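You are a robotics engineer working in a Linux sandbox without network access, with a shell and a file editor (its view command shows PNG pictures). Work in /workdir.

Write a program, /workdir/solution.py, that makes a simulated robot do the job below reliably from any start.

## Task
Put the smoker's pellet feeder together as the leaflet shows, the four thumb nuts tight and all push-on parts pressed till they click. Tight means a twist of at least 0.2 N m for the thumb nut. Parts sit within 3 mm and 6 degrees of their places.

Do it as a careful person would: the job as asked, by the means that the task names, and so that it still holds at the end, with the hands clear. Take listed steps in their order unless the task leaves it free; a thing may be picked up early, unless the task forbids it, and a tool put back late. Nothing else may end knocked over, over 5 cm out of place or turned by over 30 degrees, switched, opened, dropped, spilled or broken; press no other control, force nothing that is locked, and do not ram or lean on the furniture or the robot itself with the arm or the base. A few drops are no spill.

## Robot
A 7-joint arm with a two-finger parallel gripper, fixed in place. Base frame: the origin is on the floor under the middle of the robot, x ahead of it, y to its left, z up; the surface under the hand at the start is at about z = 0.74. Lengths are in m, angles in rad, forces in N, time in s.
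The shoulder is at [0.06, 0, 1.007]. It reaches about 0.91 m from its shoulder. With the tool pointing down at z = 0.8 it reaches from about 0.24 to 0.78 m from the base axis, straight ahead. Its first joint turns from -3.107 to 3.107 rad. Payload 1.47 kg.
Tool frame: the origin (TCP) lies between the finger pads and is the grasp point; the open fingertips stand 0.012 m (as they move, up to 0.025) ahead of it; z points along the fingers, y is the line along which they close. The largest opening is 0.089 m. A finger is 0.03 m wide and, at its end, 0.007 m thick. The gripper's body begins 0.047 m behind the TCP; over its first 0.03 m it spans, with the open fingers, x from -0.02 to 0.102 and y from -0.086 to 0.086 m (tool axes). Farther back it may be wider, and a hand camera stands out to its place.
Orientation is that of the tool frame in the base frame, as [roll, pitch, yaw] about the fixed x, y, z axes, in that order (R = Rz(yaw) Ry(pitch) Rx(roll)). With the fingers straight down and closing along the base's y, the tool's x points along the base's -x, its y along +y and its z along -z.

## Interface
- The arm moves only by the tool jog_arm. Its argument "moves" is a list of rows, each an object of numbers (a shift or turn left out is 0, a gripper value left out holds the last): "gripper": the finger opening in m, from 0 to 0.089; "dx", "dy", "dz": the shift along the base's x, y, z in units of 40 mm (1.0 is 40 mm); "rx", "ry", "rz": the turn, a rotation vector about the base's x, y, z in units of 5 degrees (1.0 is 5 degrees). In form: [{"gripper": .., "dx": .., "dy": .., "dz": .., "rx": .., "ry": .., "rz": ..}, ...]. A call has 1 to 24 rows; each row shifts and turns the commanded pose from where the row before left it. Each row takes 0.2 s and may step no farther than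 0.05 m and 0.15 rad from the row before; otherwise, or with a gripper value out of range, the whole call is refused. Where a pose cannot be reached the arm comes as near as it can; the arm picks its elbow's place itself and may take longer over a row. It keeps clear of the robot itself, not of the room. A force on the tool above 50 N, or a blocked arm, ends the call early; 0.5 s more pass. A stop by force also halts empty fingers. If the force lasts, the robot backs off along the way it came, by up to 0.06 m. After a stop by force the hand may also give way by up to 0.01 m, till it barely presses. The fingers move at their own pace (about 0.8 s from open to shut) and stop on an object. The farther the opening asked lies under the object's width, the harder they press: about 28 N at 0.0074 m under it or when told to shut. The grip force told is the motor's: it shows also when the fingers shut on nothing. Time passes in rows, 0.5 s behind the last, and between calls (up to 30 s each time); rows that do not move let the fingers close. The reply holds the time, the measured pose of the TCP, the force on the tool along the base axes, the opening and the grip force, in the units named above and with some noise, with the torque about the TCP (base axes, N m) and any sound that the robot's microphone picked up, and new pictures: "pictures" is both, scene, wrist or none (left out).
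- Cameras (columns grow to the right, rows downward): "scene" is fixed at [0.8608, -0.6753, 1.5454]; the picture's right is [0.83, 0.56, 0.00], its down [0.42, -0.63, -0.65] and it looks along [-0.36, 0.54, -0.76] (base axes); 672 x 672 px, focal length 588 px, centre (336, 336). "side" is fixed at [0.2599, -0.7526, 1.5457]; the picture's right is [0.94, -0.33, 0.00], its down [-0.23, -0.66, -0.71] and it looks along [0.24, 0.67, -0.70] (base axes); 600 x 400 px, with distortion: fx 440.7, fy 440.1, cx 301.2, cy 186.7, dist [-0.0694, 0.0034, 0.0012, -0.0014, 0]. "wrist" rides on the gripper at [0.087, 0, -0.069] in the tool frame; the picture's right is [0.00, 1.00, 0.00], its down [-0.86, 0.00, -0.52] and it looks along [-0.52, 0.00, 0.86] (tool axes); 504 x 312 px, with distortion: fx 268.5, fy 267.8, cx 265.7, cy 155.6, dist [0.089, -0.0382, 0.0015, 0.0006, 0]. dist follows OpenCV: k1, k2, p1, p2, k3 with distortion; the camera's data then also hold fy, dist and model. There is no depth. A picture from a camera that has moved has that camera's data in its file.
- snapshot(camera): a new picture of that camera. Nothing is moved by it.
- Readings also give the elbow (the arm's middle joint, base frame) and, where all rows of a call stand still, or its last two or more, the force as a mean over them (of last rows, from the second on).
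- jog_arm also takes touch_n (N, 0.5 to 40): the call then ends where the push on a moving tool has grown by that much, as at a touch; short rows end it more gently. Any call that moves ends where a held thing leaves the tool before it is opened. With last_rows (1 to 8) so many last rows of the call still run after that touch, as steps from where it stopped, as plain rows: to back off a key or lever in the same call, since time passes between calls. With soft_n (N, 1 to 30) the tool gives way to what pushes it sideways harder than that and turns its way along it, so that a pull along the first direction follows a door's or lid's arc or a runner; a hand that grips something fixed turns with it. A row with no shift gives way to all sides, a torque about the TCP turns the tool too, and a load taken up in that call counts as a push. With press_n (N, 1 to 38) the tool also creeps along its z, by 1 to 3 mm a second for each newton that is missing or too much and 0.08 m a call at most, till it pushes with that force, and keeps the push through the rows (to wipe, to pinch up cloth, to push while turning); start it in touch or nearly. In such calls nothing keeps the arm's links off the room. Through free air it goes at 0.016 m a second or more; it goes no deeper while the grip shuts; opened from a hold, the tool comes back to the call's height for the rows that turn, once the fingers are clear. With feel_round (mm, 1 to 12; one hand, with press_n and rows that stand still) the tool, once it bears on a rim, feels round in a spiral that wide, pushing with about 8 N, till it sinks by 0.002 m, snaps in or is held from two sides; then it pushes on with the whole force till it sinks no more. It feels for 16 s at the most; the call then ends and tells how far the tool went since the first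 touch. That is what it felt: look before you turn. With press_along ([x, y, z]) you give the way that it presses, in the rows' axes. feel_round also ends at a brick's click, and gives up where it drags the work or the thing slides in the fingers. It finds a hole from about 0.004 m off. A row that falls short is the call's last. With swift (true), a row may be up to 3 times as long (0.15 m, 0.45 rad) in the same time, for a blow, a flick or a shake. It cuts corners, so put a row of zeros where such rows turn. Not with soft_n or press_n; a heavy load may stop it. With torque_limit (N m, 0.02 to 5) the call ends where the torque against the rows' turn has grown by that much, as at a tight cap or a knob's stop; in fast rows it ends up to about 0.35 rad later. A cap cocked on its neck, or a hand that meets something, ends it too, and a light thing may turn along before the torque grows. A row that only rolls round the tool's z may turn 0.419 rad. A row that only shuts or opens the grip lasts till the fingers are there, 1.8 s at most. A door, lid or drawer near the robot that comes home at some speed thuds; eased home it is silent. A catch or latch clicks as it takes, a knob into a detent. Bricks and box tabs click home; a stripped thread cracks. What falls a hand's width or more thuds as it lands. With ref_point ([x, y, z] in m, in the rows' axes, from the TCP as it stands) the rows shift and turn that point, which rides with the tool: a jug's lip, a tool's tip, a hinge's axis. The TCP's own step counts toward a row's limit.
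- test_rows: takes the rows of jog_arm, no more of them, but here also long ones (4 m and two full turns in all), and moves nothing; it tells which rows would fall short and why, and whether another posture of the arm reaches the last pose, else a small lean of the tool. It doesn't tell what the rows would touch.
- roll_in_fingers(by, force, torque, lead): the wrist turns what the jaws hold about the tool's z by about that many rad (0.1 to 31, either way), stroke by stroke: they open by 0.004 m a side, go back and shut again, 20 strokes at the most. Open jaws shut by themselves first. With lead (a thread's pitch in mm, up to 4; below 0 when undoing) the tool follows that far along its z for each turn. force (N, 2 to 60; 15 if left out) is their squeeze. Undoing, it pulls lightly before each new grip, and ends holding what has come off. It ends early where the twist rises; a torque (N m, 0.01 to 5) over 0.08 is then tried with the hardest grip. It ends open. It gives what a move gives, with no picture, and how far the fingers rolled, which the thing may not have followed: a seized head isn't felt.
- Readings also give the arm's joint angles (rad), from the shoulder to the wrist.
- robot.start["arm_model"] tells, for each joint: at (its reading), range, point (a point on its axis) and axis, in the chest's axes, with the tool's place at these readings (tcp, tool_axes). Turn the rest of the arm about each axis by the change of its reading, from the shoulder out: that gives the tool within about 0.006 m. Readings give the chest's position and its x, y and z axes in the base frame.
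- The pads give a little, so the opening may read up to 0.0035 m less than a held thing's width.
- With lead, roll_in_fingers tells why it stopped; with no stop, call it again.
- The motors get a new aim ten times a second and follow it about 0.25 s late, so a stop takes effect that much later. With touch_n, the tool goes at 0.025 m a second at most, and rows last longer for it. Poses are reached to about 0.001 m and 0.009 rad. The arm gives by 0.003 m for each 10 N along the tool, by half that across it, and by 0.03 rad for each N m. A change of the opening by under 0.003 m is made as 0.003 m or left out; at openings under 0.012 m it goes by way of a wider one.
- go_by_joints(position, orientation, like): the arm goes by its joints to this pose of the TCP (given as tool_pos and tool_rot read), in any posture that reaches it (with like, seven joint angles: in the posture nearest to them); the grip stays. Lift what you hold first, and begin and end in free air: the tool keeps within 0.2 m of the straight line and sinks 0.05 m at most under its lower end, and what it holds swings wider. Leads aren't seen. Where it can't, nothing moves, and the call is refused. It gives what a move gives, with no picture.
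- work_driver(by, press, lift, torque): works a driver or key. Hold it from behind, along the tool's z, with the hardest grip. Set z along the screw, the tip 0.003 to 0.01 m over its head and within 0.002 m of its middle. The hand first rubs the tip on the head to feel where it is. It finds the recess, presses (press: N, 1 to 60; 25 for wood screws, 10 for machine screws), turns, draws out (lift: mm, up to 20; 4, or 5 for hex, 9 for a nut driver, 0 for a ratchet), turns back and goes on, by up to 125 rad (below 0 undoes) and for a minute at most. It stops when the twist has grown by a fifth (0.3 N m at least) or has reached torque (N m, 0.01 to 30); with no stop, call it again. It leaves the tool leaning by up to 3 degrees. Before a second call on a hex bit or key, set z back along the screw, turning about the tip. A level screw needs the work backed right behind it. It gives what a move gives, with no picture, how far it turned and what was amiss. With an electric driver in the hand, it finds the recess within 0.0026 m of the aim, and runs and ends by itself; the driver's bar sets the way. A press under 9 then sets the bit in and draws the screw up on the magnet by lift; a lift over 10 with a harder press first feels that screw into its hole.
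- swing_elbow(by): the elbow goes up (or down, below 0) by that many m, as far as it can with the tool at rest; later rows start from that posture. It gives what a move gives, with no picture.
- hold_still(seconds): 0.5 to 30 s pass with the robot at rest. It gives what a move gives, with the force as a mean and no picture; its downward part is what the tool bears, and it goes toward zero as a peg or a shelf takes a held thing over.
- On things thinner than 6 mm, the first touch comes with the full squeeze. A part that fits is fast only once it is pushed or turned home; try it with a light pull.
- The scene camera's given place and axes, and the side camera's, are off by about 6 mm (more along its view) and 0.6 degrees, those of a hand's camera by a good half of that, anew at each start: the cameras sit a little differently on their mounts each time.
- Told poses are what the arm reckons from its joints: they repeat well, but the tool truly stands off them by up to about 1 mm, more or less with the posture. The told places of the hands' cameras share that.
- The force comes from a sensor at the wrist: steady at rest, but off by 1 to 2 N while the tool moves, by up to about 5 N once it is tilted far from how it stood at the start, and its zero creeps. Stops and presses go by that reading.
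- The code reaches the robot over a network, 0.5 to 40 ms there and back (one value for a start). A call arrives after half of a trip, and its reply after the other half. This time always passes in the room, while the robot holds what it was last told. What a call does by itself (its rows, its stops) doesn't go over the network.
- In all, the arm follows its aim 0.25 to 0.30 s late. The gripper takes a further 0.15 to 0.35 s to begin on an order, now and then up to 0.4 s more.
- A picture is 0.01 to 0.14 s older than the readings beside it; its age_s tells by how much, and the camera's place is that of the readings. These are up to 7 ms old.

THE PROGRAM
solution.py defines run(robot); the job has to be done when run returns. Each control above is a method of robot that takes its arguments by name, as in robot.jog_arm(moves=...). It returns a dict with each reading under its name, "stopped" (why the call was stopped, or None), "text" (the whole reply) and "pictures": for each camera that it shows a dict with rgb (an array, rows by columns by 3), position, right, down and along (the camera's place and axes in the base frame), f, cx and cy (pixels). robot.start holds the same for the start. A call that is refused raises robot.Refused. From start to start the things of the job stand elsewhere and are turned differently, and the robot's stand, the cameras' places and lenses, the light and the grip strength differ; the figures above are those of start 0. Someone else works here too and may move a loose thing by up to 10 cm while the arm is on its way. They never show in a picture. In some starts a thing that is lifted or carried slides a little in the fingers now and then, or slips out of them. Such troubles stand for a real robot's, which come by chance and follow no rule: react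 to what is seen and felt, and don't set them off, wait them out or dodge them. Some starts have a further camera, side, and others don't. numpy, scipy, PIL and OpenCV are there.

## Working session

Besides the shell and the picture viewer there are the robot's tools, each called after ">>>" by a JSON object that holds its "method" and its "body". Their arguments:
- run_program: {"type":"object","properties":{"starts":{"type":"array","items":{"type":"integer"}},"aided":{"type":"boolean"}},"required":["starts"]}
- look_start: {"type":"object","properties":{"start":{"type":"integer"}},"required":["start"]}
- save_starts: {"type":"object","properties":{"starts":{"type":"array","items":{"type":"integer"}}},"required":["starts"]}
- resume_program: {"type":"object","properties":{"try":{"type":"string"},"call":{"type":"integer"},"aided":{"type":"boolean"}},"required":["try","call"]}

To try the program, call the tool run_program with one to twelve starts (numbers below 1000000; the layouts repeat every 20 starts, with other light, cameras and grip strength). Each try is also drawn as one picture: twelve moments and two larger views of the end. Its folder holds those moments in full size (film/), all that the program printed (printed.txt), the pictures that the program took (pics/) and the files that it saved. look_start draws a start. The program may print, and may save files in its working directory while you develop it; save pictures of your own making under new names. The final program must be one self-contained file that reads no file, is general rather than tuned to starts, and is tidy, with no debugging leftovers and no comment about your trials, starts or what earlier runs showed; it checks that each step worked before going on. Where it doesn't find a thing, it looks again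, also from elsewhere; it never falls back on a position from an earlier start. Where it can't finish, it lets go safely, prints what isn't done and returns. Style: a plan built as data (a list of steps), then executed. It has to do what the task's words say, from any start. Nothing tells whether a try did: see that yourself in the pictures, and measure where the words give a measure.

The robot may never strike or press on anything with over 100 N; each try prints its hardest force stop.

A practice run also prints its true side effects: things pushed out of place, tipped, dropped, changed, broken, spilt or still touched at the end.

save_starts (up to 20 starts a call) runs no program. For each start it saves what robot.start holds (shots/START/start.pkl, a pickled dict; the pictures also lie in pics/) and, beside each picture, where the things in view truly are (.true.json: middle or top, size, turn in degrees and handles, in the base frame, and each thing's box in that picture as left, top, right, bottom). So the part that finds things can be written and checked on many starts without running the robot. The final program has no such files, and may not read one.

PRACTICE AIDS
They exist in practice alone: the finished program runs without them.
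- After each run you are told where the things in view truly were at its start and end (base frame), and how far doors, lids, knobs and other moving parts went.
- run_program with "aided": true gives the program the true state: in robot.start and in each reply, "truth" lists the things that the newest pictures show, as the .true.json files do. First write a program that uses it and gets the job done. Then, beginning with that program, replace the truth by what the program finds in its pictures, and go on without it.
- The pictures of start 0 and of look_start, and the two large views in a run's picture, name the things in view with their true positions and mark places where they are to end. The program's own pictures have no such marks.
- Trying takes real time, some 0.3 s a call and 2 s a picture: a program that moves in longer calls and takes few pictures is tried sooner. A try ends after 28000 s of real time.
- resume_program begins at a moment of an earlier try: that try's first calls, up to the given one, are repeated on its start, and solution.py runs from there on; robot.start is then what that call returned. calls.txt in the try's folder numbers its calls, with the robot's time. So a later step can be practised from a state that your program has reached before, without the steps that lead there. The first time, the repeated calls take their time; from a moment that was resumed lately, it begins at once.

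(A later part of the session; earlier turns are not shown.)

```bash
cd /workdir && cat src/b_parts.py src/d_search.py
```

```text
# ---------------------------------------------------------------- the parts

# Mean and spread of a paint's brightness, redness and yellowness, as logarithms of their
# ratios to those of the table.
PAINTS = {
    "wood": ((0.0, 0.0, 0.0), (0.3, 0.04, 0.06)),
    "dark": ((-0.55, -0.12, -0.23), (0.3, 0.04, 0.06)),
    "iron": ((-0.75, -0.03, -0.1), (0.25, 0.04, 0.06)),
    "steel": ((0.0, -0.12, -0.2), (0.4, 0.05, 0.07)),
    "white": ((0.25, -0.1, -0.17), (0.3, 0.04, 0.06)),
    "red": ((-0.55, 0.45, -0.15), (0.35, 0.15, 0.08)),
    "orange": ((-0.25, 0.33, 0.2), (0.35, 0.1, 0.14)),
    "brass": ((-0.2, 0.08, 0.47), (0.4, 0.08, 0.2)),
    "green": ((-0.5, -0.3, 0.05), (0.35, 0.12, 0.06)),
    "blue": ((-0.55, -0.2, -0.3), (0.35, 0.08, 0.08)),
}
BOTH = (-1, 1)
X, Y, Z = np.eye(3)


@dataclass
class Grip:
    """Where the pads take a part."""
    at: tuple               # a point between the pads
    width: float
    depth: float            # how far the fingertips reach past that point
    across: np.ndarray = None   # direction of the width; None where the part is round
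    cost: float = 0.0


@dataclass(eq=False)
class Kind:
    name: str
    shape: Shape
    period: float = 360     # it looks alike after this turn about its z; 0 if it is round
    grips: tuple = ()
    stand: np.ndarray = field(default_factory=pose)     # its pose over the table as laid out
    twins: tuple = ()       # motions after which it looks nearly the same
    flip: np.ndarray = None     # the motion that turns it over, if it then looks the same

    @cached_property
    def rests(self):
        return self.shape.rests(0 if self is AUGER else self.period)


HOUSING = Kind("housing", Shape(
    grain=5,
    dark=[box((-169.7, 169.7), (-71.7, 71.7), (0, 9.2)),
          tube(30.5, 34, (9.2, 16.2), (-128, 0)),
          box((43, 61), (-5.6, 5.6), (9.2, 67)),
          *[box((43, 61), (5.6 * s, 20 * s), (9.2, 78)) for s in BOTH],
          *[box((-90, -80), (6 * s, 9 * s), (60, 76.5)) for s in BOTH]],
    steel=[tube(5.2, 11, (9.2, 43), (-152, 54)),
           bar([(-20.5, 66), (-19.5, 59), (-13, 50), (-4, 47), (4, 47), (13, 50), (19.5, 59),
                (20.5, 66), (0, 55)], (-95, 43)),
           *[box((-78, 43), (19 * s, 47 * s), (67.5, 68)) for s in BOTH],
           *[rod(2.9, (68, 83.5), (-58, 36 * s)) for s in BOTH],
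           *[rod(2.9, (9.2, 25.3), (128, 58 * s)) for s in BOTH],
           *[rod(1.9, (78, 85), (52, 13.5 * s)) for s in BOTH]],
    white=[box((-60, 40), (-68, -51.7), (9.2, 9.4))]))
LEAFLET = Kind("leaflet", Shape(grain=10, white=[
    bar([(0, 4), (150, 264)], (-210, 210)), bar([(0, 3), (205, 3)], (-210, 210))]))
BOARD = Kind("board", Shape(grain=6, wood=[
    box((-60, 60), (-95, 95), (0, 12)), tube(5.5, 11, (12, 30), (0, 60))]))
CRADLE = Kind("cradle", Shape(grain=5, wood=[
    box((-90, 90), (-24, 24), (0, 8)),
    *[box((x - 4, x + 4), (6 * s, 16 * s), (8, 31)) for x in (-78, 65) for s in BOTH]]))

POT = Kind("fire pot", Shape(steel=[
    lathe([(0, 0), (30, 0), (30, 42), (27.8, 42), (27.8, 6), (26.7, 4.1), (24.8, 3), (0, 3)])]),
    0, [Grip((0, 0, 31), 60, 9)])
IGNITER = Kind("igniter", Shape(
    grain=2, white=[rod(8, (30, 53.5))], steel=[rod(5, (0, 30))]),
    0, [Grip((0, 0, 45), 16, 9), Grip((0, 0, 27), 53.5, 5, Z, 30),
        Grip((0, 0, 12), 10, 5, cost=30)], pose((0, 0, 12)))
GRATE = Kind("burn grate", Shape(
    iron=[tube(20.6, 26, (0, 8)), rod(6, (0, 57)), *spokes(box((6, 20.6), (-2, 2), (0, 8)), 8)]),
    45, [Grip((0, 0, 50), 12, 9), Grip((0, 0, 35), 12, 9, cost=10)])
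AUGER = Kind("auger", Shape(steel=[
    rod(5, (-83.5, 83.5)), rod(9, (43.1, 46.3)), apply(spin(5), flight(5, 16.1, (-65, 43), 21.6))]),
    360, [Grip((0, 0, -2.5), 32, 3), *[Grip((0, 0, 66 * s), 10, 5, cost=50) for s in BOTH]],
    pose((0, 0, 29), (0, 90, 0)),
    [screwed(by, 21.6) @ flip for by in np.arange(-30.6, 31, 1.8)
     for flip in (pose(), spin(5) @ pose((0, 0, -22), (180, 0, 0)) @ spin(-5))])
CAP = Kind("bearing cap", Shape(
    grain=2, white=[box((-9, 9), (-20, 20), (0, 18))],
    dark=[lathe([(2.4, z), (0, z)], (0, 13.5 * s)) for s in BOTH for z in (-0.1, 18.1)]),
    180, [Grip((0, 0, 9), 40, 6, Y), Grip((0, 0, 9), 18, 6, X, 5), Grip((0, 0, 9), 18, 6, Z, 30)],
    flip=pose((0, 0, 18), 180 * X))
COVER = Kind("trough cover", Shape(grain=4, red=[
    bar([(-47, 0), (-47, 2), (-22.3, 2), (-22.3, 26.5), (22.3, 26.5), (22.3, 2), (47, 2), (47, 0),
         (20.3, 0), (20.3, 24.5), (-20.3, 24.5), (-20.3, 0)], (-58, 58)),
    tube(16.3, 20, (26.5, 37.5), (32, 0)),
    *[lathe([(3.8, 2.1), (0, 2.1)], (-40, 36 * s)) for s in BOTH]]),
    360, [Grip((0, 0, 17), 45, 9, Y),
          *[Grip((32, 0, 35), 40, 7.5, apply(spin(a), X), 15 + abs(a) / 3) for a in (0, -15, 15)]])
NUT = Kind("thumb nut", Shape(
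    grain=2, brass=[lathe([(0, 0), (7, 0), (7, 27), (13, 27), (13, 37.3), (0, 37.3)])]),
    0, [Grip((0, 0, 33), 26, 11.6), Grip((0, 0, 33), 26, 5, cost=10),
        Grip((0, 0, 18.6), 37.3, 5, Z, 30)], pose((0, 0, 12)))
MOTOR = Kind("gear motor", Shape(
    grain=4, blue=[box((-24, 24), (-21, 21), (3.5, 78))],
    steel=[box((-25, 25), (-70, 70), (0, 3.5)),
           lathe([(21, 78), (21, 104), (28, 104), (28, 108), (25, 108), (25, 110), (0, 110)]),
           rod(2.9, (110, 125.5)), apply(pose((0, 0, 63), (0, -90, 0)), rod(5, (24, 46.3)))],
    dark=[lathe([(3.6, 3.6), (0, 3.6)], (0, 58 * s)) for s in BOTH]),
    360, [Grip((0, 0, 106), 56, 10), Grip((0, 0, 62), 43, 10, Y, 30)])
CLIP = Kind("coupling clip", Shape(grain=2, orange=[
    bar([(-11, 0), (-11, 13), (-7.2, 20), (7.2, 20), (11, 13), (11, 0), (5.7, 0), (5.7, 13.3),
         (-5.7, 13.3), (-5.7, 0)], (-16, 16))]),
    180, [Grip((0, 0, 9), 22, 6, Y), Grip((0, 0, 10), 32, 6, X, 20)])
FAN = Kind("cooling fan", Shape(grain=2, white=[
    rod(7, (0, 19.5)), *spokes(bar([(-3.8, 2.1), (3.8, 7.1)], (6, 22.6)), 6)]),
    60, [Grip((0, 0, 15), 14, 5),
         *[Grip((0, 0, 4.6), 45, 4, apply(spin(a), X), 30) for a in (0, 60, 120)]])
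COWL = Kind("fan cowl", Shape(green=[
    tube(25.2, 28, (0, 32)), *spokes(box((0, 25.2), (-1.5, 1.5), (29, 32)), 6)]),
    60, [Grip((0, 0, 18), 56, 11)])
THROAT = Kind("feed throat", Shape(steel=[
    lathe([(12.8, 0), (15, 0), (15, 8), (19.2, 8), (29, 36), (29, 52), (27.1, 52), (27.1, 36),
           (23, 36), (12.8, 8), (12.8, 0)])]),
    0, [Grip((0, 0, 44), 58, 9)])
GUARD = Kind("finger guard", Shape(grain=2, brass=[
    tube(21.9, 25.6, (0, 4.7)), rod(6.5, (0, 33)),
    *spokes(box((6, 22), (-1.5, 1.5), (0.7, 4)), 6)]),
    60, [Grip((0, 0, 26), 13, 6), Grip((0, 0, 2.4), 51, 4, cost=30)])


@dataclass(eq=False)
class Thing:
    kind: Kind
    pose: np.ndarray
    score: float = 0.0
    place: np.ndarray = None    # once it is fitted: where it belongs, in the housing's frame

    @property
    def shape(self):
        return self.kind.shape

    @property
    def middle(self):
        return apply(self.pose, self.shape.middle)

    @property
    def foot(self):
        return apply(self.pose, self.shape.points)[:, 2].min()

    @property
    def top(self):
        return apply(self.pose, self.shape.points)[:, 2].max()

    @property
    def lean(self):
        """How far its axis leans from the way that it does when laid out."""
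        return abs(lean_of(self.pose) - lean_of(self.kind.stand))

    @property
    def plumb(self):
        return self.lean < 4

    def at(self, T):
        return Thing(self.kind, T)


# ---------------------------------------------------------------- the hand

def fingertip(opening):
    """How far the fingertips stand ahead of the TCP; they swing on links."""
    return np.sqrt(55 ** 2 - (opening / 2 - 9) ** 2) - 30


def hand_boxes(opening):
    """Boxes round the hand in the tool frame: their low corners and their high corners."""
    half, tip = opening / 2, fingertip(opening)
    finger = [((-15, 15), (half, half + 8), (tip - 18, tip)),
              ((-15, 15), (half, half + 16), (tip - 42, tip - 18)),
              ((-17, 17), (half - 2, half + 34), (-47, tip - 42))]
    boxes = finger + [(x, (-y[1], -y[0]), z) for x, y, z in finger] + [
        ((-20, 28), (-half - 45, half + 45), (-77, -47)),
        ((-38, 38), (-60, 60), (-140, -77)),
        ((28, 105), (-17, 17), (-120, -48)),
        ((-62, -30), (-25, 25), (-155, -95)),
        ((-46, 46), (-46, 46), (-250, -140))]
    return np.array(boxes, float).transpose(2, 0, 1)


# ---------------------------------------------------------------- searching

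CELL = 8        # of the grid in which footprints are compared
GREYS = {list(PAINTS).index(paint) for paint in ("dark", "iron", "steel", "white", "blue")}


def in_work_zone(place):
    return place[0] > 220 and abs(place[1]) < 620 and norm(place[:2]) < 1000


def footprint(thing):
    return set(map(tuple, np.round(apply(thing.pose, thing.shape.cloud)[:, :2] / CELL)))


def overlap(a, b):
    """Whether two things would take up the same place on the table."""
    cells = footprint(a), footprint(b)
    return len(cells[0] & cells[1]) > 0.3 * min(map(len, cells))


def cloud_of(things):
    return np.vstack([np.zeros((0, 3))] + [apply(t.pose, t.shape.cloud) for t in things])


def seeds(sample, views, known, most):
    """Places where the views show a patch of the sample's paint and size that no known thing
    accounts for, each with the view that shows it best."""
    paints = set(sample.shape.skin_paints)
    akin = paints | GREYS if paints & GREYS else paints
    girth = np.sqrt(len(footprint(sample)) * CELL ** 2 / np.pi)
    found = []
    for view in views:
        unclaimed = np.ones(view.size[::-1], np.float32)
        for thing in known:
            if akin & set(thing.shape.skin_paints):
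                outline = cv2.convexHull(np.int32(view.project(cloud_of([thing]))))
                cv2.fillConvexPoly(unclaimed, outline, 0)
                cv2.polylines(unclaimed, [outline], True, 0, 15 if thing.kind is LEAFLET else 3)
        clue = view.evidence()[np.array(list(paints)) + DIRECTIONS].max(0) ** 2
        clue = clue * np.maximum(unclaimed, view.changed) * ~view.finger_mask()
        size = view.size_of(girth, view.on_level(view.size / 2, sample.middle[2]))
        inner, outer = (cv2.GaussianBlur(clue, (0, 0), k * size, borderType=cv2.BORDER_CONSTANT)
                        for k in (0.35, 1))
        clue = inner - 1.3 * outer
        for row, column in np.argwhere((clue == cv2.dilate(clue, np.ones((9, 9)))) & (clue > 0.02)):
            place = view.on_level((column, row), sample.middle[2])
            if in_work_zone(place):
                found.append((-clue[row, column] * view.merit(place), place, view))
    kept = []
    for _, place, view in sorted(found, key=lambda seed: seed[0]):
        if all(norm(place - other) > 0.7 * sample.shape.radius for other, _ in kept):
            kept.append((place, view))
    return kept[:most]


def rough_matches(thing, view, known, reach):
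    """The thing, turned any way and shifted by up to reach, as it suits the view best; and if
    its ends differ, also the other way round."""
    def turn_and_slide(start, turns, pixels):
        return best_of(slide(start.at(turned(start.pose, turn * UP, start.middle)), view,
                             int(pixels + 3), known) for turn in turns)

    period = thing.kind.period if abs(thing.pose[2, 2]) > 0.998 else 360
    step, pixels = np.clip(900 / thing.shape.radius, 10, 15), view.size_of(reach, thing.middle)
    rough = [turn_and_slide(thing, np.arange(0, max(period, 1), step), pixels)]
    if period == 360:
        rough.append(turn_and_slide(rough[0], [180], pixels / 2))
    for finer in (2, 4):
        rough = [turn_and_slide(thing, (0, -step / finer, step / finer), pixels / finer ** 2)
                 for thing in rough]
    return rough


def match_near(thing, view, views, known, reach):
    return best_of(polish(t, views, known) for t in rough_matches(thing, view, known, reach))


def polish(thing, views, others, spread=SLIDE, reaches=(4, 3, 2, 1.5)):
    """The thing fitted to the views that show it, with its score."""
    skin = apply(thing.pose, thing.shape.skin[:100])
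    views = [view for view in views if view.frames(skin).mean() > 0.1]
    thing = thing.at(fit([thing], views, spread, others, reaches) @ thing.pose)
    edges, paint = likeness(thing, views, others)
    thing.score = edges ** 0.65 * paint ** 0.35
    return thing


def best_of(things):
    return max(things, key=lambda thing: thing.score, default=None)


def hunt(sample, views, known, most):
    """Where things that stand like the sample seem to be, the likeliest first."""
    found = []
    for place, view in seeds(sample, views, known, most):
        thing = sample.at(shifted(sample.pose, place - sample.middle))
        for _ in range(3):      # a template holds only near the place that it was drawn for
            place = thing.middle
            thing = match_near(thing, view, views, known, 0.6 * sample.shape.radius)
            if norm(thing.middle - place) < 30:
                break
        if in_work_zone(thing.pose[:3, 3]):
            found.append(thing)
    kept, others = [], [thing for thing in known if thing.kind not in (BOARD, CRADLE)]
    for thing in sorted(found, key=lambda t: -t.score):
        if not any(overlap(thing, other) for other in kept + others):
            kept.append(thing)
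    return kept


def grounded(thing, view, point, cloud, table):
    """The thing where the view has it in line with a point: on the table, or on the cloud."""
    pixel, height = view.project(point), thing.middle[2] - thing.foot
    for level in table + np.arange(140, -1, -4):
        place = view.on_level(pixel, level + height)
        ground = cloud[norm(cloud[:, :2] - place[:2], axis=1) < 4, 2].max(initial=table)
        if ground >= level:
            break
    place = view.on_level(pixel, min(ground, level + 4) + height)
    return thing.at(shifted(thing.pose, place - thing.middle))


def hunt_fallen(kind, views, known, table):
    """Where a part seems to be that may lie on any side, on the table or on other things."""
    cloud, rests = cloud_of(known), [Thing(kind, shifted(T, table * UP)) for T in kind.rests]
    found = []
    for place, view in seeds(rests[0], views, known, 5):
        starts = [grounded(rest, view, place, cloud, table) for rest in rests]
        starts += [grounded(start, view, place, cloud[:0], table)
                   for start in starts if start.foot > table + 5]
        found.append(best_of(match_near(start, view, views, known, 0.6 * kind.shape.radius)
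                             for start in starts))
    return [thing for thing in found
            if not any(other.kind in (LEAFLET, kind) and overlap(thing, other) for other in known)]


def best_alike(thing, motions, views, others):
    """The thing after that one of these motions which suits the views best."""
    return max((thing.at(thing.pose @ motion) for motion in motions),
               key=lambda moved: likeness(moved, views, others)[0])


def told_from_twins(thing, views, others):
    """The thing, or one of its twin poses if that clearly suits the views better."""
    if thing.kind.twins:
        twin = polish(best_alike(thing, thing.kind.twins, views, others), views, others)
        if twin.score > thing.score + 0.015:
            return twin
    return thing


def identify(guess, views, known, table, last):
    """Of all the poses in which a part may lie or lean about there, the one that close views
    from several sides bear out best. In doubt it stands upright, or as in its last pose."""
    kind, cloud, skin = guess.kind, cloud_of(known), apply(guess.pose, guess.shape.skin[:100])
    view = max(views, key=lambda v: v.shows(skin, known).mean() + 0.1 * v.merit(guess.middle))
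    leaning = [pose(turn=(lean, 0, 0)) for lean in range(30, 151, 30) if kind is not AUGER]
    lying, rough = [guess], [guess]
    for count, rest in enumerate(kind.rests + leaning):
        start = grounded(Thing(kind, rest), view, guess.middle, cloud, table)
        matches = rough_matches(start, view, known, 0.6 * kind.shape.radius)
        rough += matches
        lying += matches * (count < len(kind.rests))
    found = [polish(thing, views, known) for thing in lying]
    for thing in rough:
        ray = unit(apply(inv(thing.pose), view.pose[:3, 3]) - thing.shape.middle)
        thing = best_alike(thing, [pose(by * ray) for by in range(-20, 37, 4)], views, known)
        found.append(polish(thing, views, known, FREE, (6, 4, 3, 2, 1.5)))
        found[-1].score -= 0.03

    def merit(thing):       # a pose that accounts for more edges is the better borne out
        edges = sum(len(view.outline(thing, known)[0]) for view in views)
        favour = 0.02 * thing.plumb + 0.02 * (thing.pose[:3, 2] @ last[:3, 2] > 0.8)
        return (thing.score + favour) * edges ** 0.1 * (thing.foot > table - 4)

    return told_from_twins(max(found, key=merit), views, known)


def nearest_alike(thing, near):
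    """Of the poses in which the thing looks the same, the one turned least from this one."""
    period, flip, T = thing.kind.period or 0.25, thing.kind.flip, thing.pose
    if flip is not None and T[:3, 2] @ near[:3, 2] < 0:
        T = T @ flip
    twist = heading((inv(T) @ near)[:3, 0])
    return T @ spin(period * round(twist / period))
```

```bash
cd /workdir && cat src/g_job.py
```

```text
# ---------------------------------------------------------------- the job

TABLE = 740.0           # about; it is measured at the housing
FOUND = 0.5             # least score of a thing that counts as seen
IN_PLACE = 0.38         # least likeness of the housing's edges where it is taken to be
# Places on the table to look at, by distance and bearing from the shoulder:
SURVEY = [(720, a) for a in (-42, -21, 0, 21, 42)] + [(480, a) for a in (50, 25, 0, -25, -50)]
NEAR_EDGE = [(290, a) for a in (-45, 0, 45)]
SEARCH_ORDER = (MOTOR, COVER, COWL, *[NUT] * 4, GUARD, CLIP, GRATE, THROAT, POT, AUGER, CAP, FAN,
                IGNITER)
HOLDER = np.array([0, 60, 0])       # the igniter's place on the board
PITCH = 1.0             # of the studs' thread
TIGHT = 0.2             # N m
ATTEMPTS = 10           # for each step


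@dataclass
class Step:
    kind: Kind
    seat: np.ndarray = None     # its place in the housing's frame; None to set it aside
    on: Kind = None             # the part that takes it
    lead: float = 0.0           # how far above its seat it stands if it misses its hole
    snug: float = 0.0           # how far above its seat it stands before it is pressed or screwed
    finish: str = "rest"

    @property
    def left_above(self):
        """How far above its seat the part is when the hand is lowest."""
        return self.snug * UP * (self.finish == "screw")


PLAN = [
    Step(POT, pose((-128, 0, 9)), HOUSING, 7),
    Step(IGNITER, pose((-152, 54, 13)), HOUSING, 30, 1.5, "click"),
    Step(GRATE, pose((-128, 0, 12)), POT, 39),
    Step(AUGER, pose((-5.7, 0, 72), (0, 90, 0)), HOUSING, 11),
    Step(CAP, pose((52, 0, 78)), HOUSING, 7, 1, "click"),
    Step(COVER, pose((-18, 0, 68)), HOUSING, 16),
    Step(NUT, pose((-58, -36, 70)), HOUSING, 13.5, 6.6, "screw"),
    Step(NUT, pose((-58, 36, 70)), HOUSING, 13.5, 6.6, "screw"),
    Step(MOTOR, pose((128, 0, 9)), HOUSING, 16.5),
    Step(NUT, pose((128, -58, 12.5)), HOUSING, 13, 6.6, "screw"),
    Step(NUT, pose((128, 58, 12.5)), HOUSING, 13, 6.6, "screw"),
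    Step(CLIP, pose((80.5, 0, 63.7)), MOTOR, 13.5, 3, "click"),
    Step(FAN, pose((128, 0, 120.5)), MOTOR, 14, 2.5, "click"),
    Step(COWL, pose((128, 0, 117)), MOTOR, 18, 3, "click"),
    Step(THROAT, pose((14, 0, 95)), COVER, 11),
    Step(GUARD, pose((14, 0, 131)), THROAT, 16),
]


class Job:
    def __init__(self, robot):
        self.arm = Arm(robot)
        self.camera = Camera(robot.start["pictures"]["wrist"], self.arm.pose)
        self.table = TABLE
        self.assembly = []      # the housing, then the parts fitted so far
        self.fixtures = []      # leaflet, board and cradle
        self.loose = []         # parts that wait on the table
        self.part = None        # the part in work, where it last rested
        self.grasp = None       # how the hand holds it

    def things(self, but=None):
        """All that is known, except the part in work."""
        return [t for t in self.assembly + self.fixtures + self.loose if t is not but]

    def goals(self, step):
        """The poses that the part may have in its seat."""
        every = 3 if step.kind is AUGER else step.kind.period or 15
        turns = range(0, 360, every) if step.on else ()
        return [self.assembly[0].pose @ step.seat @ spin(turn) for turn in turns]

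    def nearest_goal(self, step):
        return min(self.goals(step), key=lambda goal: norm(turn_between(goal, self.part.pose)))

    def in_seat(self, step):
        seat = self.nearest_goal(step)
        off = self.part.pose[:3, 3] - seat[:3, 3]
        turn = norm(turn_between(seat, nearest_alike(self.part, seat)))
        return self.part.plumb and norm(off[:2]) < 2.5 and off[2] < step.snug + 3 and turn < 5

    # ---- getting about and looking

    def look(self):
        return View(self.camera, self.arm.picture(), self.arm.pose, self.arm.opening)

    def travel(self, goal, opening=None):
        """Goes up and across to above the goal, over everything that stands loose."""
        arm, things = self.arm, self.things()
        boxes = hand_boxes(max(arm.opening, opening or 0))
        if arm.holding:
            points = apply(self.grasp.hold, self.part.shape.points)
            boxes = np.concatenate([boxes, [[points.min(0)], [points.max(0)]]], axis=1)
        elif self.part:
            things.append(self.part)
        ceiling = max([self.table + 60] + [t.top for t in self.loose]) + 15
        for _ in range(2):
            if arm.cramped:
                arm.unwind()
            path = route(arm.aim, arm.yaw, goal, boxes, cloud_of(things), ceiling)
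            if arm.move(*path, settle=2, opening=opening) and not arm.cramped:
                break

    def view_from(self, tool):
        self.travel(tool, opening=89)
        return self.look()

    def view_down(self, place, distance=380):
        yaw = heading(place - SHOULDER) + 180
        return self.view_from(looking_at(place, yaw, -31, distance, self.camera.mount))

    def survey(self, places, aside):
        """Views of these places, turned aside by this angle."""
        base = pose(SHOULDER * (1, 1, 0))
        return [self.view_down(apply(base @ spin(angle + aside), (far, 0, self.table)))
                for far, angle in places]

    def look_round(self, middle, sides, distance):
        """Close views of a place, each by a yaw from straight ahead and a tilt."""
        ahead = heading(middle - SHOULDER)
        return [self.view_from(looking_at(middle, ahead + yaw, tilt, distance, self.camera.mount))
                for yaw, tilt in sides]

    def find_everything(self):
        for aside in (0, 10, -10):
            views = self.survey(SURVEY, aside)
            self.camera.table_tone = np.median([v.tone[::4, ::4] for v in views], axis=(0, 1, 2))
            housing = best_of(hunt(Thing(HOUSING, pose(TABLE * UP)), views, [], 2))
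            if housing and housing.score > FOUND:
                leaflet = best_of(hunt(Thing(LEAFLET, pose(TABLE * UP)), views, [housing], 3))
                self.assembly, housing.place = [housing], np.eye(4)
                self.fixtures = [leaflet] if leaflet and leaflet.score > FOUND else []
                if self.calibrate(housing):
                    return self.find_laid_out(SEARCH_ORDER, views)
        raise Trouble("the housing isn't to be seen clearly")

    def calibrate(self, housing):
        """Looks at the housing from all round, to learn how the camera truly sits; tells
        whether all these views then agree."""
        camera, told = self.camera, self.camera.mount
        views = self.look_round(housing.pose[:3, 3] + 50 * UP,
                                ((180, -25), (270, 0), (180, 0), (90, 0), (20, 0)), 220)
        # Each view has the housing off its place by as much as the camera is off its own.
        seen = np.concatenate([slide(housing, view, 40).middle[:2] for view in views])
        terms = np.vstack([np.c_[np.eye(2), -view.tool[:2, :2]] for view in views])
        place, off = np.linalg.lstsq(terms, seen, rcond=None)[0].reshape(2, 2)
        housing.pose = shifted(housing.pose, np.r_[place - housing.middle[:2], 0])
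        camera.mount = shifted(told, np.r_[off, 0])
        housing.pose = fit([housing], views, [20, 20, 2, 0, 0, 20], calibrate=True,
                           reaches=(12, 9, 6, 4, 3, 2, 1.5)) @ housing.pose
        if min(likeness(housing, [view])[0] for view in views) < FOUND:
            camera.mount = told
            return False
        self.table = housing.pose[2, 3]
        return True

    def as_laid_out(self, kind):
        return Thing(kind, shifted(kind.stand, self.table * UP))

    def find_laid_out(self, kinds, views):
        for kind, group in itertools.groupby(kinds):
            count = len(list(group))
            for thing in hunt(self.as_laid_out(kind), views, self.things(), count + 7)[:count]:
                if thing.score > FOUND - 0.08:
                    self.loose.append(thing)
                    self.note_holder(thing, views)

    def note_holder(self, thing, views):
        """Notes the cradle that the auger is laid out on, or the board with the igniter."""
        nuts = [nut.middle for nut in self.loose if nut.kind is NUT]
        under = thing.pose[:3, 3] - thing.kind.stand[:3, 3]
        if not thing.plumb or abs(under[2] - self.table) > 2.5:
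            return
        if thing.kind is AUGER:
            holder = Thing(CRADLE, pose(under) @ spin(heading(thing.pose[:3, 2])))
        elif thing.kind is IGNITER and nuts:
            yaw = heading(thing.middle - np.mean(nuts, axis=0)) - 90
            guess = Thing(BOARD, pose(under) @ spin(yaw) @ pose(-HOLDER))
            holder = polish(guess, views, self.things(), reaches=(12, 9, 6, 4, 3, 2, 1.5))
        else:
            return
        self.fixtures = [t for t in self.fixtures if t.kind is not holder.kind] + [holder]

    def move_assembly(self, motion):
        for thing in self.assembly:
            thing.pose = motion @ thing.pose

    def review(self, views):
        """Seeks anew the housing and the waiting parts, if these views should show them and
        don't."""
        housing, gone = self.assembly[0], []
        view, others = max(views, key=lambda v: v.merit(housing.middle)), self.things(but=housing)
        if view.frames(housing.middle) and likeness(housing, views, others)[0] < IN_PLACE:
            seen = match_near(housing, view, views, self.fixtures + self.loose, 110)
            if seen.score > FOUND - 0.1:
                self.move_assembly(seen.pose @ inv(housing.pose))
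        for thing in self.loose:
            others, skin = self.things(but=thing), apply(thing.pose, thing.shape.skin[:60])
            clear = [view for view in views if view.shows(skin, others).mean() > 0.7]
            if clear and polish(thing, clear, others).score < FOUND - 0.1:
                gone.append(thing)
        self.loose = [thing for thing in self.loose if thing not in gone]
        self.find_laid_out([thing.kind for thing in gone], views)

    def ways_to_look(self, failures):
        """Sets of views: first round where the part was last known to be, then everywhere."""
        if self.part and failures % 4 < 3:
            last = self.part.middle * (1, 1, 0)
            yield [self.view_down(last + (0, y, self.table), 330) for y in (-70, 70)]
        yield self.survey(SURVEY, -failures)
        yield self.survey(SURVEY + NEAR_EDGE, 10 - failures)

    def guesses(self, step, views):
        """Where the part seems to be: standing as laid out, fallen, or at its seat."""
        known = self.things()
        found = hunt(self.as_laid_out(step.kind), views, known, 6)
        found += hunt_fallen(step.kind, views, known, self.table)
        if step.on and self.part:
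            seat = self.nearest_goal(step)
            found.append(best_of(
                match_near(self.part.at(shifted(seat, rise * UP)), views[0], views, known, 5)
                for rise in {0, step.snug, step.lead}))
        return found

    def search(self, step, before, failed):
        """Finds the part. On the assembly it counts only as far as that has changed from the
        view before the step, and it counts for less where attempts have failed."""
        def promise(thing):
            change = after.change_at(thing)
            stale = change < 0.3 and overlap(thing, self.assembly[0])
            doubts = sum(norm(thing.middle - place) < 15 for place in failed)
            return thing.score + 0.1 * change - 0.35 * stale + 0.04 * (thing.plumb - doubts)

        last = self.part.pose if self.part else step.kind.stand
        after = self.view_from(before.tool)
        after.compare(before, self.table + 30)
        for views in self.ways_to_look(len(failed)):
            views.insert(0, after)
            self.review(views)
            found = []
            for guess in sorted(self.guesses(step, views), key=promise, reverse=True):
                if len(found) == 3 or promise(guess) < FOUND - 0.1:
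                    break
                if all(norm(guess.middle - other.middle) > 20 for other in found):
                    close = self.look_round(guess.middle, ((90, 0), (180, 0), (270, 0)), 230)
                    found.append(identify(guess, close, self.things(), self.table, last))
                    if promise(found[-1]) > FOUND + 0.15:
                        break
            best = max(found, key=promise, default=None)
            if best and min(best.score, promise(best)) > FOUND:
                best.pose = nearest_alike(best, last)
                self.part = best
                self.note_holder(best, views)
                return
        raise Trouble("it isn't to be seen")

    # ---- taking a part, and putting it down

    def plan(self, step, others):
        """A grasp that gets the part into its seat, or else one that puts it where there is a
        better; None if there is neither."""
        part = self.part
        fits = step.on and (part.plumb or part.kind in (AUGER, IGNITER))
        goals = [shifted(goal, step.left_above) for goal in self.goals(step)]
        return (fits and plan_fitting(part, goals, others, self.table)
                or plan_turning(part, others, self.table))

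    def seen_in(self, view, reach):
        """The part as this view shows it, within reach of where it is taken to be."""
        part, others = self.part, self.things()
        near, far = polish(part, [view], others), match_near(part, view, [view], others, reach)
        reversed_ = norm(turn_between(nearest_alike(far, part.pose), part.pose)) > 90
        seen = far if far.score > near.score + (0.1 if reversed_ else 0.03) else near
        seen.pose = nearest_alike(seen, part.pose)
        return told_from_twins(seen, [view], others)

    def approach(self, step):
        """Goes to just above the part and follows small shifts of it; returns the grasp, and
        the views on the way."""
        part = self.part
        for _ in range(3):
            grasp, views = self.plan(step, self.things()), []
            if not grasp:
                raise Blocked("the hand can't get at it")
            for back in (100, 50):
                above = within_reach(backed(part.pose @ inv(grasp.hold), back))
                if views:
                    self.arm.move(above, settle=2)
                else:
                    self.travel(above, grasp.opening)
                views.append(self.look())
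                seen = self.seen_in(views[-1], 15)
                if seen.score < FOUND - 0.05:
                    raise Trouble("it isn't where it was")
                moved = norm(seen.middle - part.middle), norm(turn_between(seen.pose, part.pose))
                part.pose = seen.pose
                if moved[0] > 4 or moved[1] > 6:
                    break
            else:
                return grasp, views
        raise Trouble("it doesn't stay in its place")

    def take(self, grasp, views):
        arm, part, others = self.arm, self.part, self.things()
        spread = [3, 3, 0.4, 0, 0, 4] if part.plumb else [3, 3, 2, 3, 3, 4]
        part.pose = fit([part], views, spread, others, (2, 1.5)) @ part.pose
        tool = part.pose @ inv(grasp.hold)
        arm.align(backed(tool, 35), within=0.9)
        if arm.feel(tool[:3, 2] * 35, 5, step=4):
            arm.move(backed(arm.aim, 40), step=15)
            raise Trouble("the fingers met something on their way down")
        arm.jog([row()] * 2)
        arm.shut()
        views.append(self.look())
        part.pose = fit([part], views, spread, others, (2, 1.5)) @ part.pose
        part.pose = polish(part, views[-1:], others, reaches=(3, 2, 1.5)).pose
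        grasp.hold, self.grasp = inv(arm.pose) @ part.pose, grasp
        if not -4 < arm.opening - grasp.width < 2.5 or likeness(part, views[-1:], others)[0] < 0.25:
            self.let_go(grasp.opening - grasp.width)
            raise Trouble("the fingers didn't close on it rightly")

    def lift(self):
        arm = self.arm
        if arm.feel((within_reach(shifted(arm.aim, 30 * UP)) - arm.aim)[:3, 3], 13, step=5):
            self.let_go()
            raise Trouble("it doesn't come free")

    def held(self):
        return self.part.at(self.arm.pose @ self.grasp.hold)

    def look_holding(self):
        """Takes a view, and corrects the hold if the part has slid between the pads."""
        view, held = self.look(), self.held()

        def merit(thing):
            return likeness(thing, [view])[0]

        slid = held
        for way in (-UP, view.tool[:3, 2]):
            slid = max((held.at(shifted(slid.pose, by * way)) for by in range(-6, 16)), key=merit)
            if held.kind.period:
                slid = max((held.at(turned(slid.pose, by * UP, slid.pose[:3, 3]))
                            for by in range(-9, 10)), key=merit)
        slid.pose = fit([slid], [view], [0, 0, 0.5, 0, 0, bool(held.kind.period)],
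                        reaches=(2, 1.5)) @ slid.pose
        swung = slid.at(fit([slid], [view], [3, 0, 3, 0, 5, 0], reaches=(8, 6, 4, 3, 2, 1.5),
                            axes=view.tool[:3, :3]) @ slid.pose)
        for other, margin in ((slid, 0.12), (swung, 0.2)):
            if merit(other) > merit(held) + margin:
                held = other
        self.grasp.hold = inv(view.tool) @ held.pose
        view.carried = [held]
        return view

    def let_go(self, room=ROOM_TO_LEAVE):
        self.arm.open(self.grasp.width + room)
        self.arm.move(within_reach(backed(self.arm.aim, 45)), step=15, settle=2)

    def put_down(self, goal):
        """Lowers the held part toward this pose outside of the assembly, and lets it go."""
        arm, above = self.arm, shifted(goal, 25 * UP)
        self.lift()
        self.travel(above @ inv(self.grasp.hold))
        self.look_holding()
        tool = above @ inv(self.grasp.hold)
        if not arm.feel((tool - arm.aim)[:3, 3], 5, step=5):
            arm.align(tool, within=0.9)
            arm.feel(-30 * UP, 4)
        self.part.pose = goal
        self.let_go()

    # ---- fitting a part

    def look_at_seat(self, step, views):
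        """Adds a view, corrects by it the pose of what takes the part, and returns the seat."""
        views.append(self.look_holding())
        self.move_assembly(fit(self.assembly, views[-1:], [5, 5, 0, 0, 0, 2], reaches=(6, 4, 2.5)))
        if likeness(self.assembly[0], views[-1:], self.things()[1:])[0] < IN_PLACE:
            raise Trouble("the housing isn't where it was")
        carrier = next(thing for thing in self.assembly if thing.kind is step.on)
        others = self.things(but=carrier)
        carrier.pose = fit([carrier], views, [1, 1, 0, 0, 0, 0.5], others, (2, 1.5)) @ carrier.pose
        return carrier.pose @ inv(carrier.place) @ self.part.place

    def gap(self, seat):
        return self.held().pose[2, 3] - seat[2, 3]

    def insert(self, step):
        """Carries the held part to its seat and lowers it into that."""
        arm, grasp, views = self.arm, self.grasp, []
        seat = shifted(grasp.goal, -step.left_above)
        self.part.place = inv(self.assembly[0].pose) @ seat
        self.lift()
        self.travel(shifted(seat @ inv(grasp.hold), (step.lead + 30) * UP))
        seat = self.look_at_seat(step, views)
        for _ in range(3):
            arm.move(shifted(seat @ inv(grasp.hold), (step.lead + 7) * UP), step=20, settle=2)
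            seat = self.look_at_seat(step, views)
            arm.align(shifted(seat @ inv(grasp.hold), (step.lead + 4) * UP), grasp.hold[:3, 3])
            for force in (3, 8, None, 8):
                if force:
                    arm.push(force, self.gap(seat) + 2)
                else:
                    arm.feel_round()
                if self.gap(seat) < step.snug + 2:
                    self.part.pose = seat
                    return
        raise Trouble("it doesn't go into its seat")

    def rest(self, step):
        self.arm.push(5, 2)
        self.let_go()

    def click(self, step):
        """Presses the part home in the grip, or else with the shut fingers on its top."""
        arm = self.arm
        if not arm.clicks:
            arm.push(22, step.snug + 2)
        self.let_go()
        if not arm.clicks:
            top = np.r_[self.part.pose[:2, 3], self.part.top + step.snug + 5 + fingertip(0)]
            arm.move(hand_pose(top + 20 * UP, arm.yaw), step=15)
            arm.open(0)
            arm.align(hand_pose(top, arm.yaw))
            arm.feel(-12 * UP, 3)
            for force in (28, 39):
                if not arm.clicks:
                    arm.push(force, step.snug + 2)
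            arm.move(shifted(arm.aim, 40 * UP), step=15, settle=2)
        if not arm.clicks:
            if step.kind.flip is not None:      # then it is taken to be upside down
                self.part.pose = self.part.pose @ step.kind.flip
            raise Trouble("it didn't click")

    def free_swing(self, at, opening):
        """The yaws between which the upright hand can turn at this place."""
        cloud, boxes, yaw, ends = cloud_of(self.things()), hand_boxes(opening), self.arm.yaw, []
        for more in (-2, 2):
            turn = 0
            while (abs(turn) < 90
                   and clearance(hand_pose(at, yaw + turn + more), boxes, cloud) > 2.6):
                turn += more
            while abs(turn) > 6 and not self.arm.can_turn(turn):
                turn -= 3 * more
            ends.append(yaw + turn)
        if ends[1] - ends[0] < 15:
            raise Trouble("the hand has no room to turn it")
        return ends

    def screw(self, step):
        """Runs the nut down stroke by stroke, then turns on until its twist is high enough."""
        arm, grip = self.arm, step.kind.grips[0]
        foot = (self.assembly[0].pose @ step.seat)[2, 3] + step.snug
        at = np.r_[self.part.pose[:2, 3], foot + grip.at[2] + fingertip(grip.width) - grip.depth]
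        opening = grip.width + 7
        arm.open(opening)
        arm.move(hand_pose(at, arm.yaw), step=15, settle=2)
        low, high = self.free_swing(at, opening)
        arm.align(hand_pose(at, low))

        count = int((high - low) / 23) + 1
        turn, strokes = (high - low) / count * UP, 24 // (2 * count + 3)
        stroke = [fingers(opening), *count * [row(turn=turn)],
                  fingers(0), *count * [row(turn=-turn)], row()]
        for _ in range(int((step.snug / PITCH + 3) * 360 / (high - low) / strokes) + 1):
            arm.jog(strokes * stroke, torque_limit=0.15)
            if arm.opening < grip.width - 4 or norm(arm.pose[:2, 3] - at[:2]) > 3:
                self.let_go()
                raise Trouble("the hand doesn't turn it truly")
            if arm.stopped:
                break
        twist = 0
        for margin in (0.06, 0.06, 0.04, 0.02):
            if twist < TIGHT + margin:
                twist = max(twist, self.twist_on(at, low, min(high, low + 45), opening))
        self.let_go()
        if twist < TIGHT + 0.02:
            raise Trouble("the nut doesn't come tight")

    def twist_on(self, at, low, high, opening):
        """Takes a new grip and turns in small steps; returns the highest twist that it felt."""
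        arm, twist = self.arm, 0
        arm.open(opening)
        arm.align(hand_pose(at, high))
        unloaded = arm.twist
        arm.jog([fingers(0)])
        while arm.yaw > low + 2 and twist < TIGHT + 0.07:
            arm.move(turned(arm.aim, -3 * UP, at), settle=1)
            twist = max(twist, arm.twist - unloaded)
        return twist

    def confirm(self, step):
        """Checks in a picture that the part sits in its seat. One that has clicked or come
        tight has been felt to."""
        seen = self.seen_in(self.look(), 3)
        if (seen.score > FOUND - 0.1 and norm(seen.middle - self.part.middle) < 2.5
                and norm(turn_between(seen.pose, self.part.pose)) < 5):
            self.part.pose = seen.pose
        elif step.finish == "rest":
            raise Trouble("it isn't seen to sit in its seat")

    # ---- carrying out a step

    def attempt(self, step):
        """Tells whether the step is done, and the part not only put down for a new grasp."""
        grasp, views = self.approach(step)
        seated = step.on and self.in_seat(step)
        if seated and step.finish == "rest":
            return True
        self.take(grasp, views)
        if not grasp.to_seat:
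            self.put_down(grasp.goal)
            return not step.on
        if not seated:
            self.insert(step)
        getattr(self, step.finish)(step)
        self.confirm(step)
        return True

    def make_room(self, step):
        """Sets aside a waiting part that keeps the hand from the one in work, or else draws that
        one into the open."""
        part = self.part
        for other in sorted(self.loose, key=lambda thing: norm(thing.middle - part.middle))[:3]:
            if self.plan(step, self.things(but=other)):
                self.loose = [other, part] + [thing for thing in self.loose if thing is not other]
                try:
                    return self.do(Step(other.kind))
                finally:
                    self.part, self.loose = part, [t for t in self.loose if t is not part]
        drawing = plan_drawing(part, self.things(), self.table)
        if drawing:
            self.draw(*drawing)

    def draw(self, tool, by):
        arm = self.arm
        self.travel(tool)
        arm.open(0)
        arm.align(shifted(tool, 20 * UP), within=0.9)
        if arm.feel(-25 * UP, 3):
            arm.move(shifted(arm.aim, -2.5 * UP), shifted(arm.aim, by - 2.5 * UP), step=7)
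            self.part.pose = shifted(self.part.pose, by)
        arm.move(within_reach(shifted(arm.aim, 40 * UP)), step=15)

    def do(self, step):
        """Fits one part. After a trouble it looks where the part is, and goes on from there."""
        arm, before, trouble, failed = self.arm, None, None, []
        self.part = next((thing for thing in self.loose if thing.kind is step.kind), None)
        self.loose = [thing for thing in self.loose if thing is not self.part]
        for count in range(ATTEMPTS):
            try:
                before = before or self.view_down(self.assembly[0].pose[:3, 3] + 50 * UP, 330)
                if arm.holding:
                    self.put_down(self.part.pose)
                if isinstance(trouble, Blocked) and step.on:
                    self.make_room(step)
                if count or not self.part:
                    self.search(step, before, failed)
                trouble, arm.clicks = None, 0
                if self.attempt(step):
                    break
            except Trouble as error:
                trouble = error
                if isinstance(error, Slip):
                    self.part.pose = self.held().pose
                if self.part:
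                    failed.append(self.part.middle)
        else:
            raise trouble or Trouble("it can't be turned the right way up")
        if step.on:
            self.part.place = inv(self.assembly[0].pose) @ self.nearest_goal(step)
        (self.assembly if step.on else self.loose).append(self.part)
        self.part = None

    def withdraw(self):
        """Puts back what the hand still holds, and raises the hand."""
        arm = self.arm
        with contextlib.suppress(Trouble):
            if arm.holding:
                self.put_down(self.part.pose)
        with contextlib.suppress(Trouble):
            if arm.holding:
                arm.feel((self.table - self.held().foot) * UP, 4, step=5)
                self.let_go()
        with contextlib.suppress(Trouble):
            arm.move(within_reach(shifted(arm.aim, 80 * UP)), settle=2)


def run(robot):
    job, to_do = Job(robot), list(PLAN)
    try:
        job.find_everything()
        while to_do:
            job.do(to_do[0])
            print(f"{to_do.pop(0).kind.name}: fitted")
    except Trouble as trouble:
        print(f"{to_do[0].kind.name}: {trouble}")
        print("not done:", ", ".join(step.kind.name for step in to_do))
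    job.withdraw()
```

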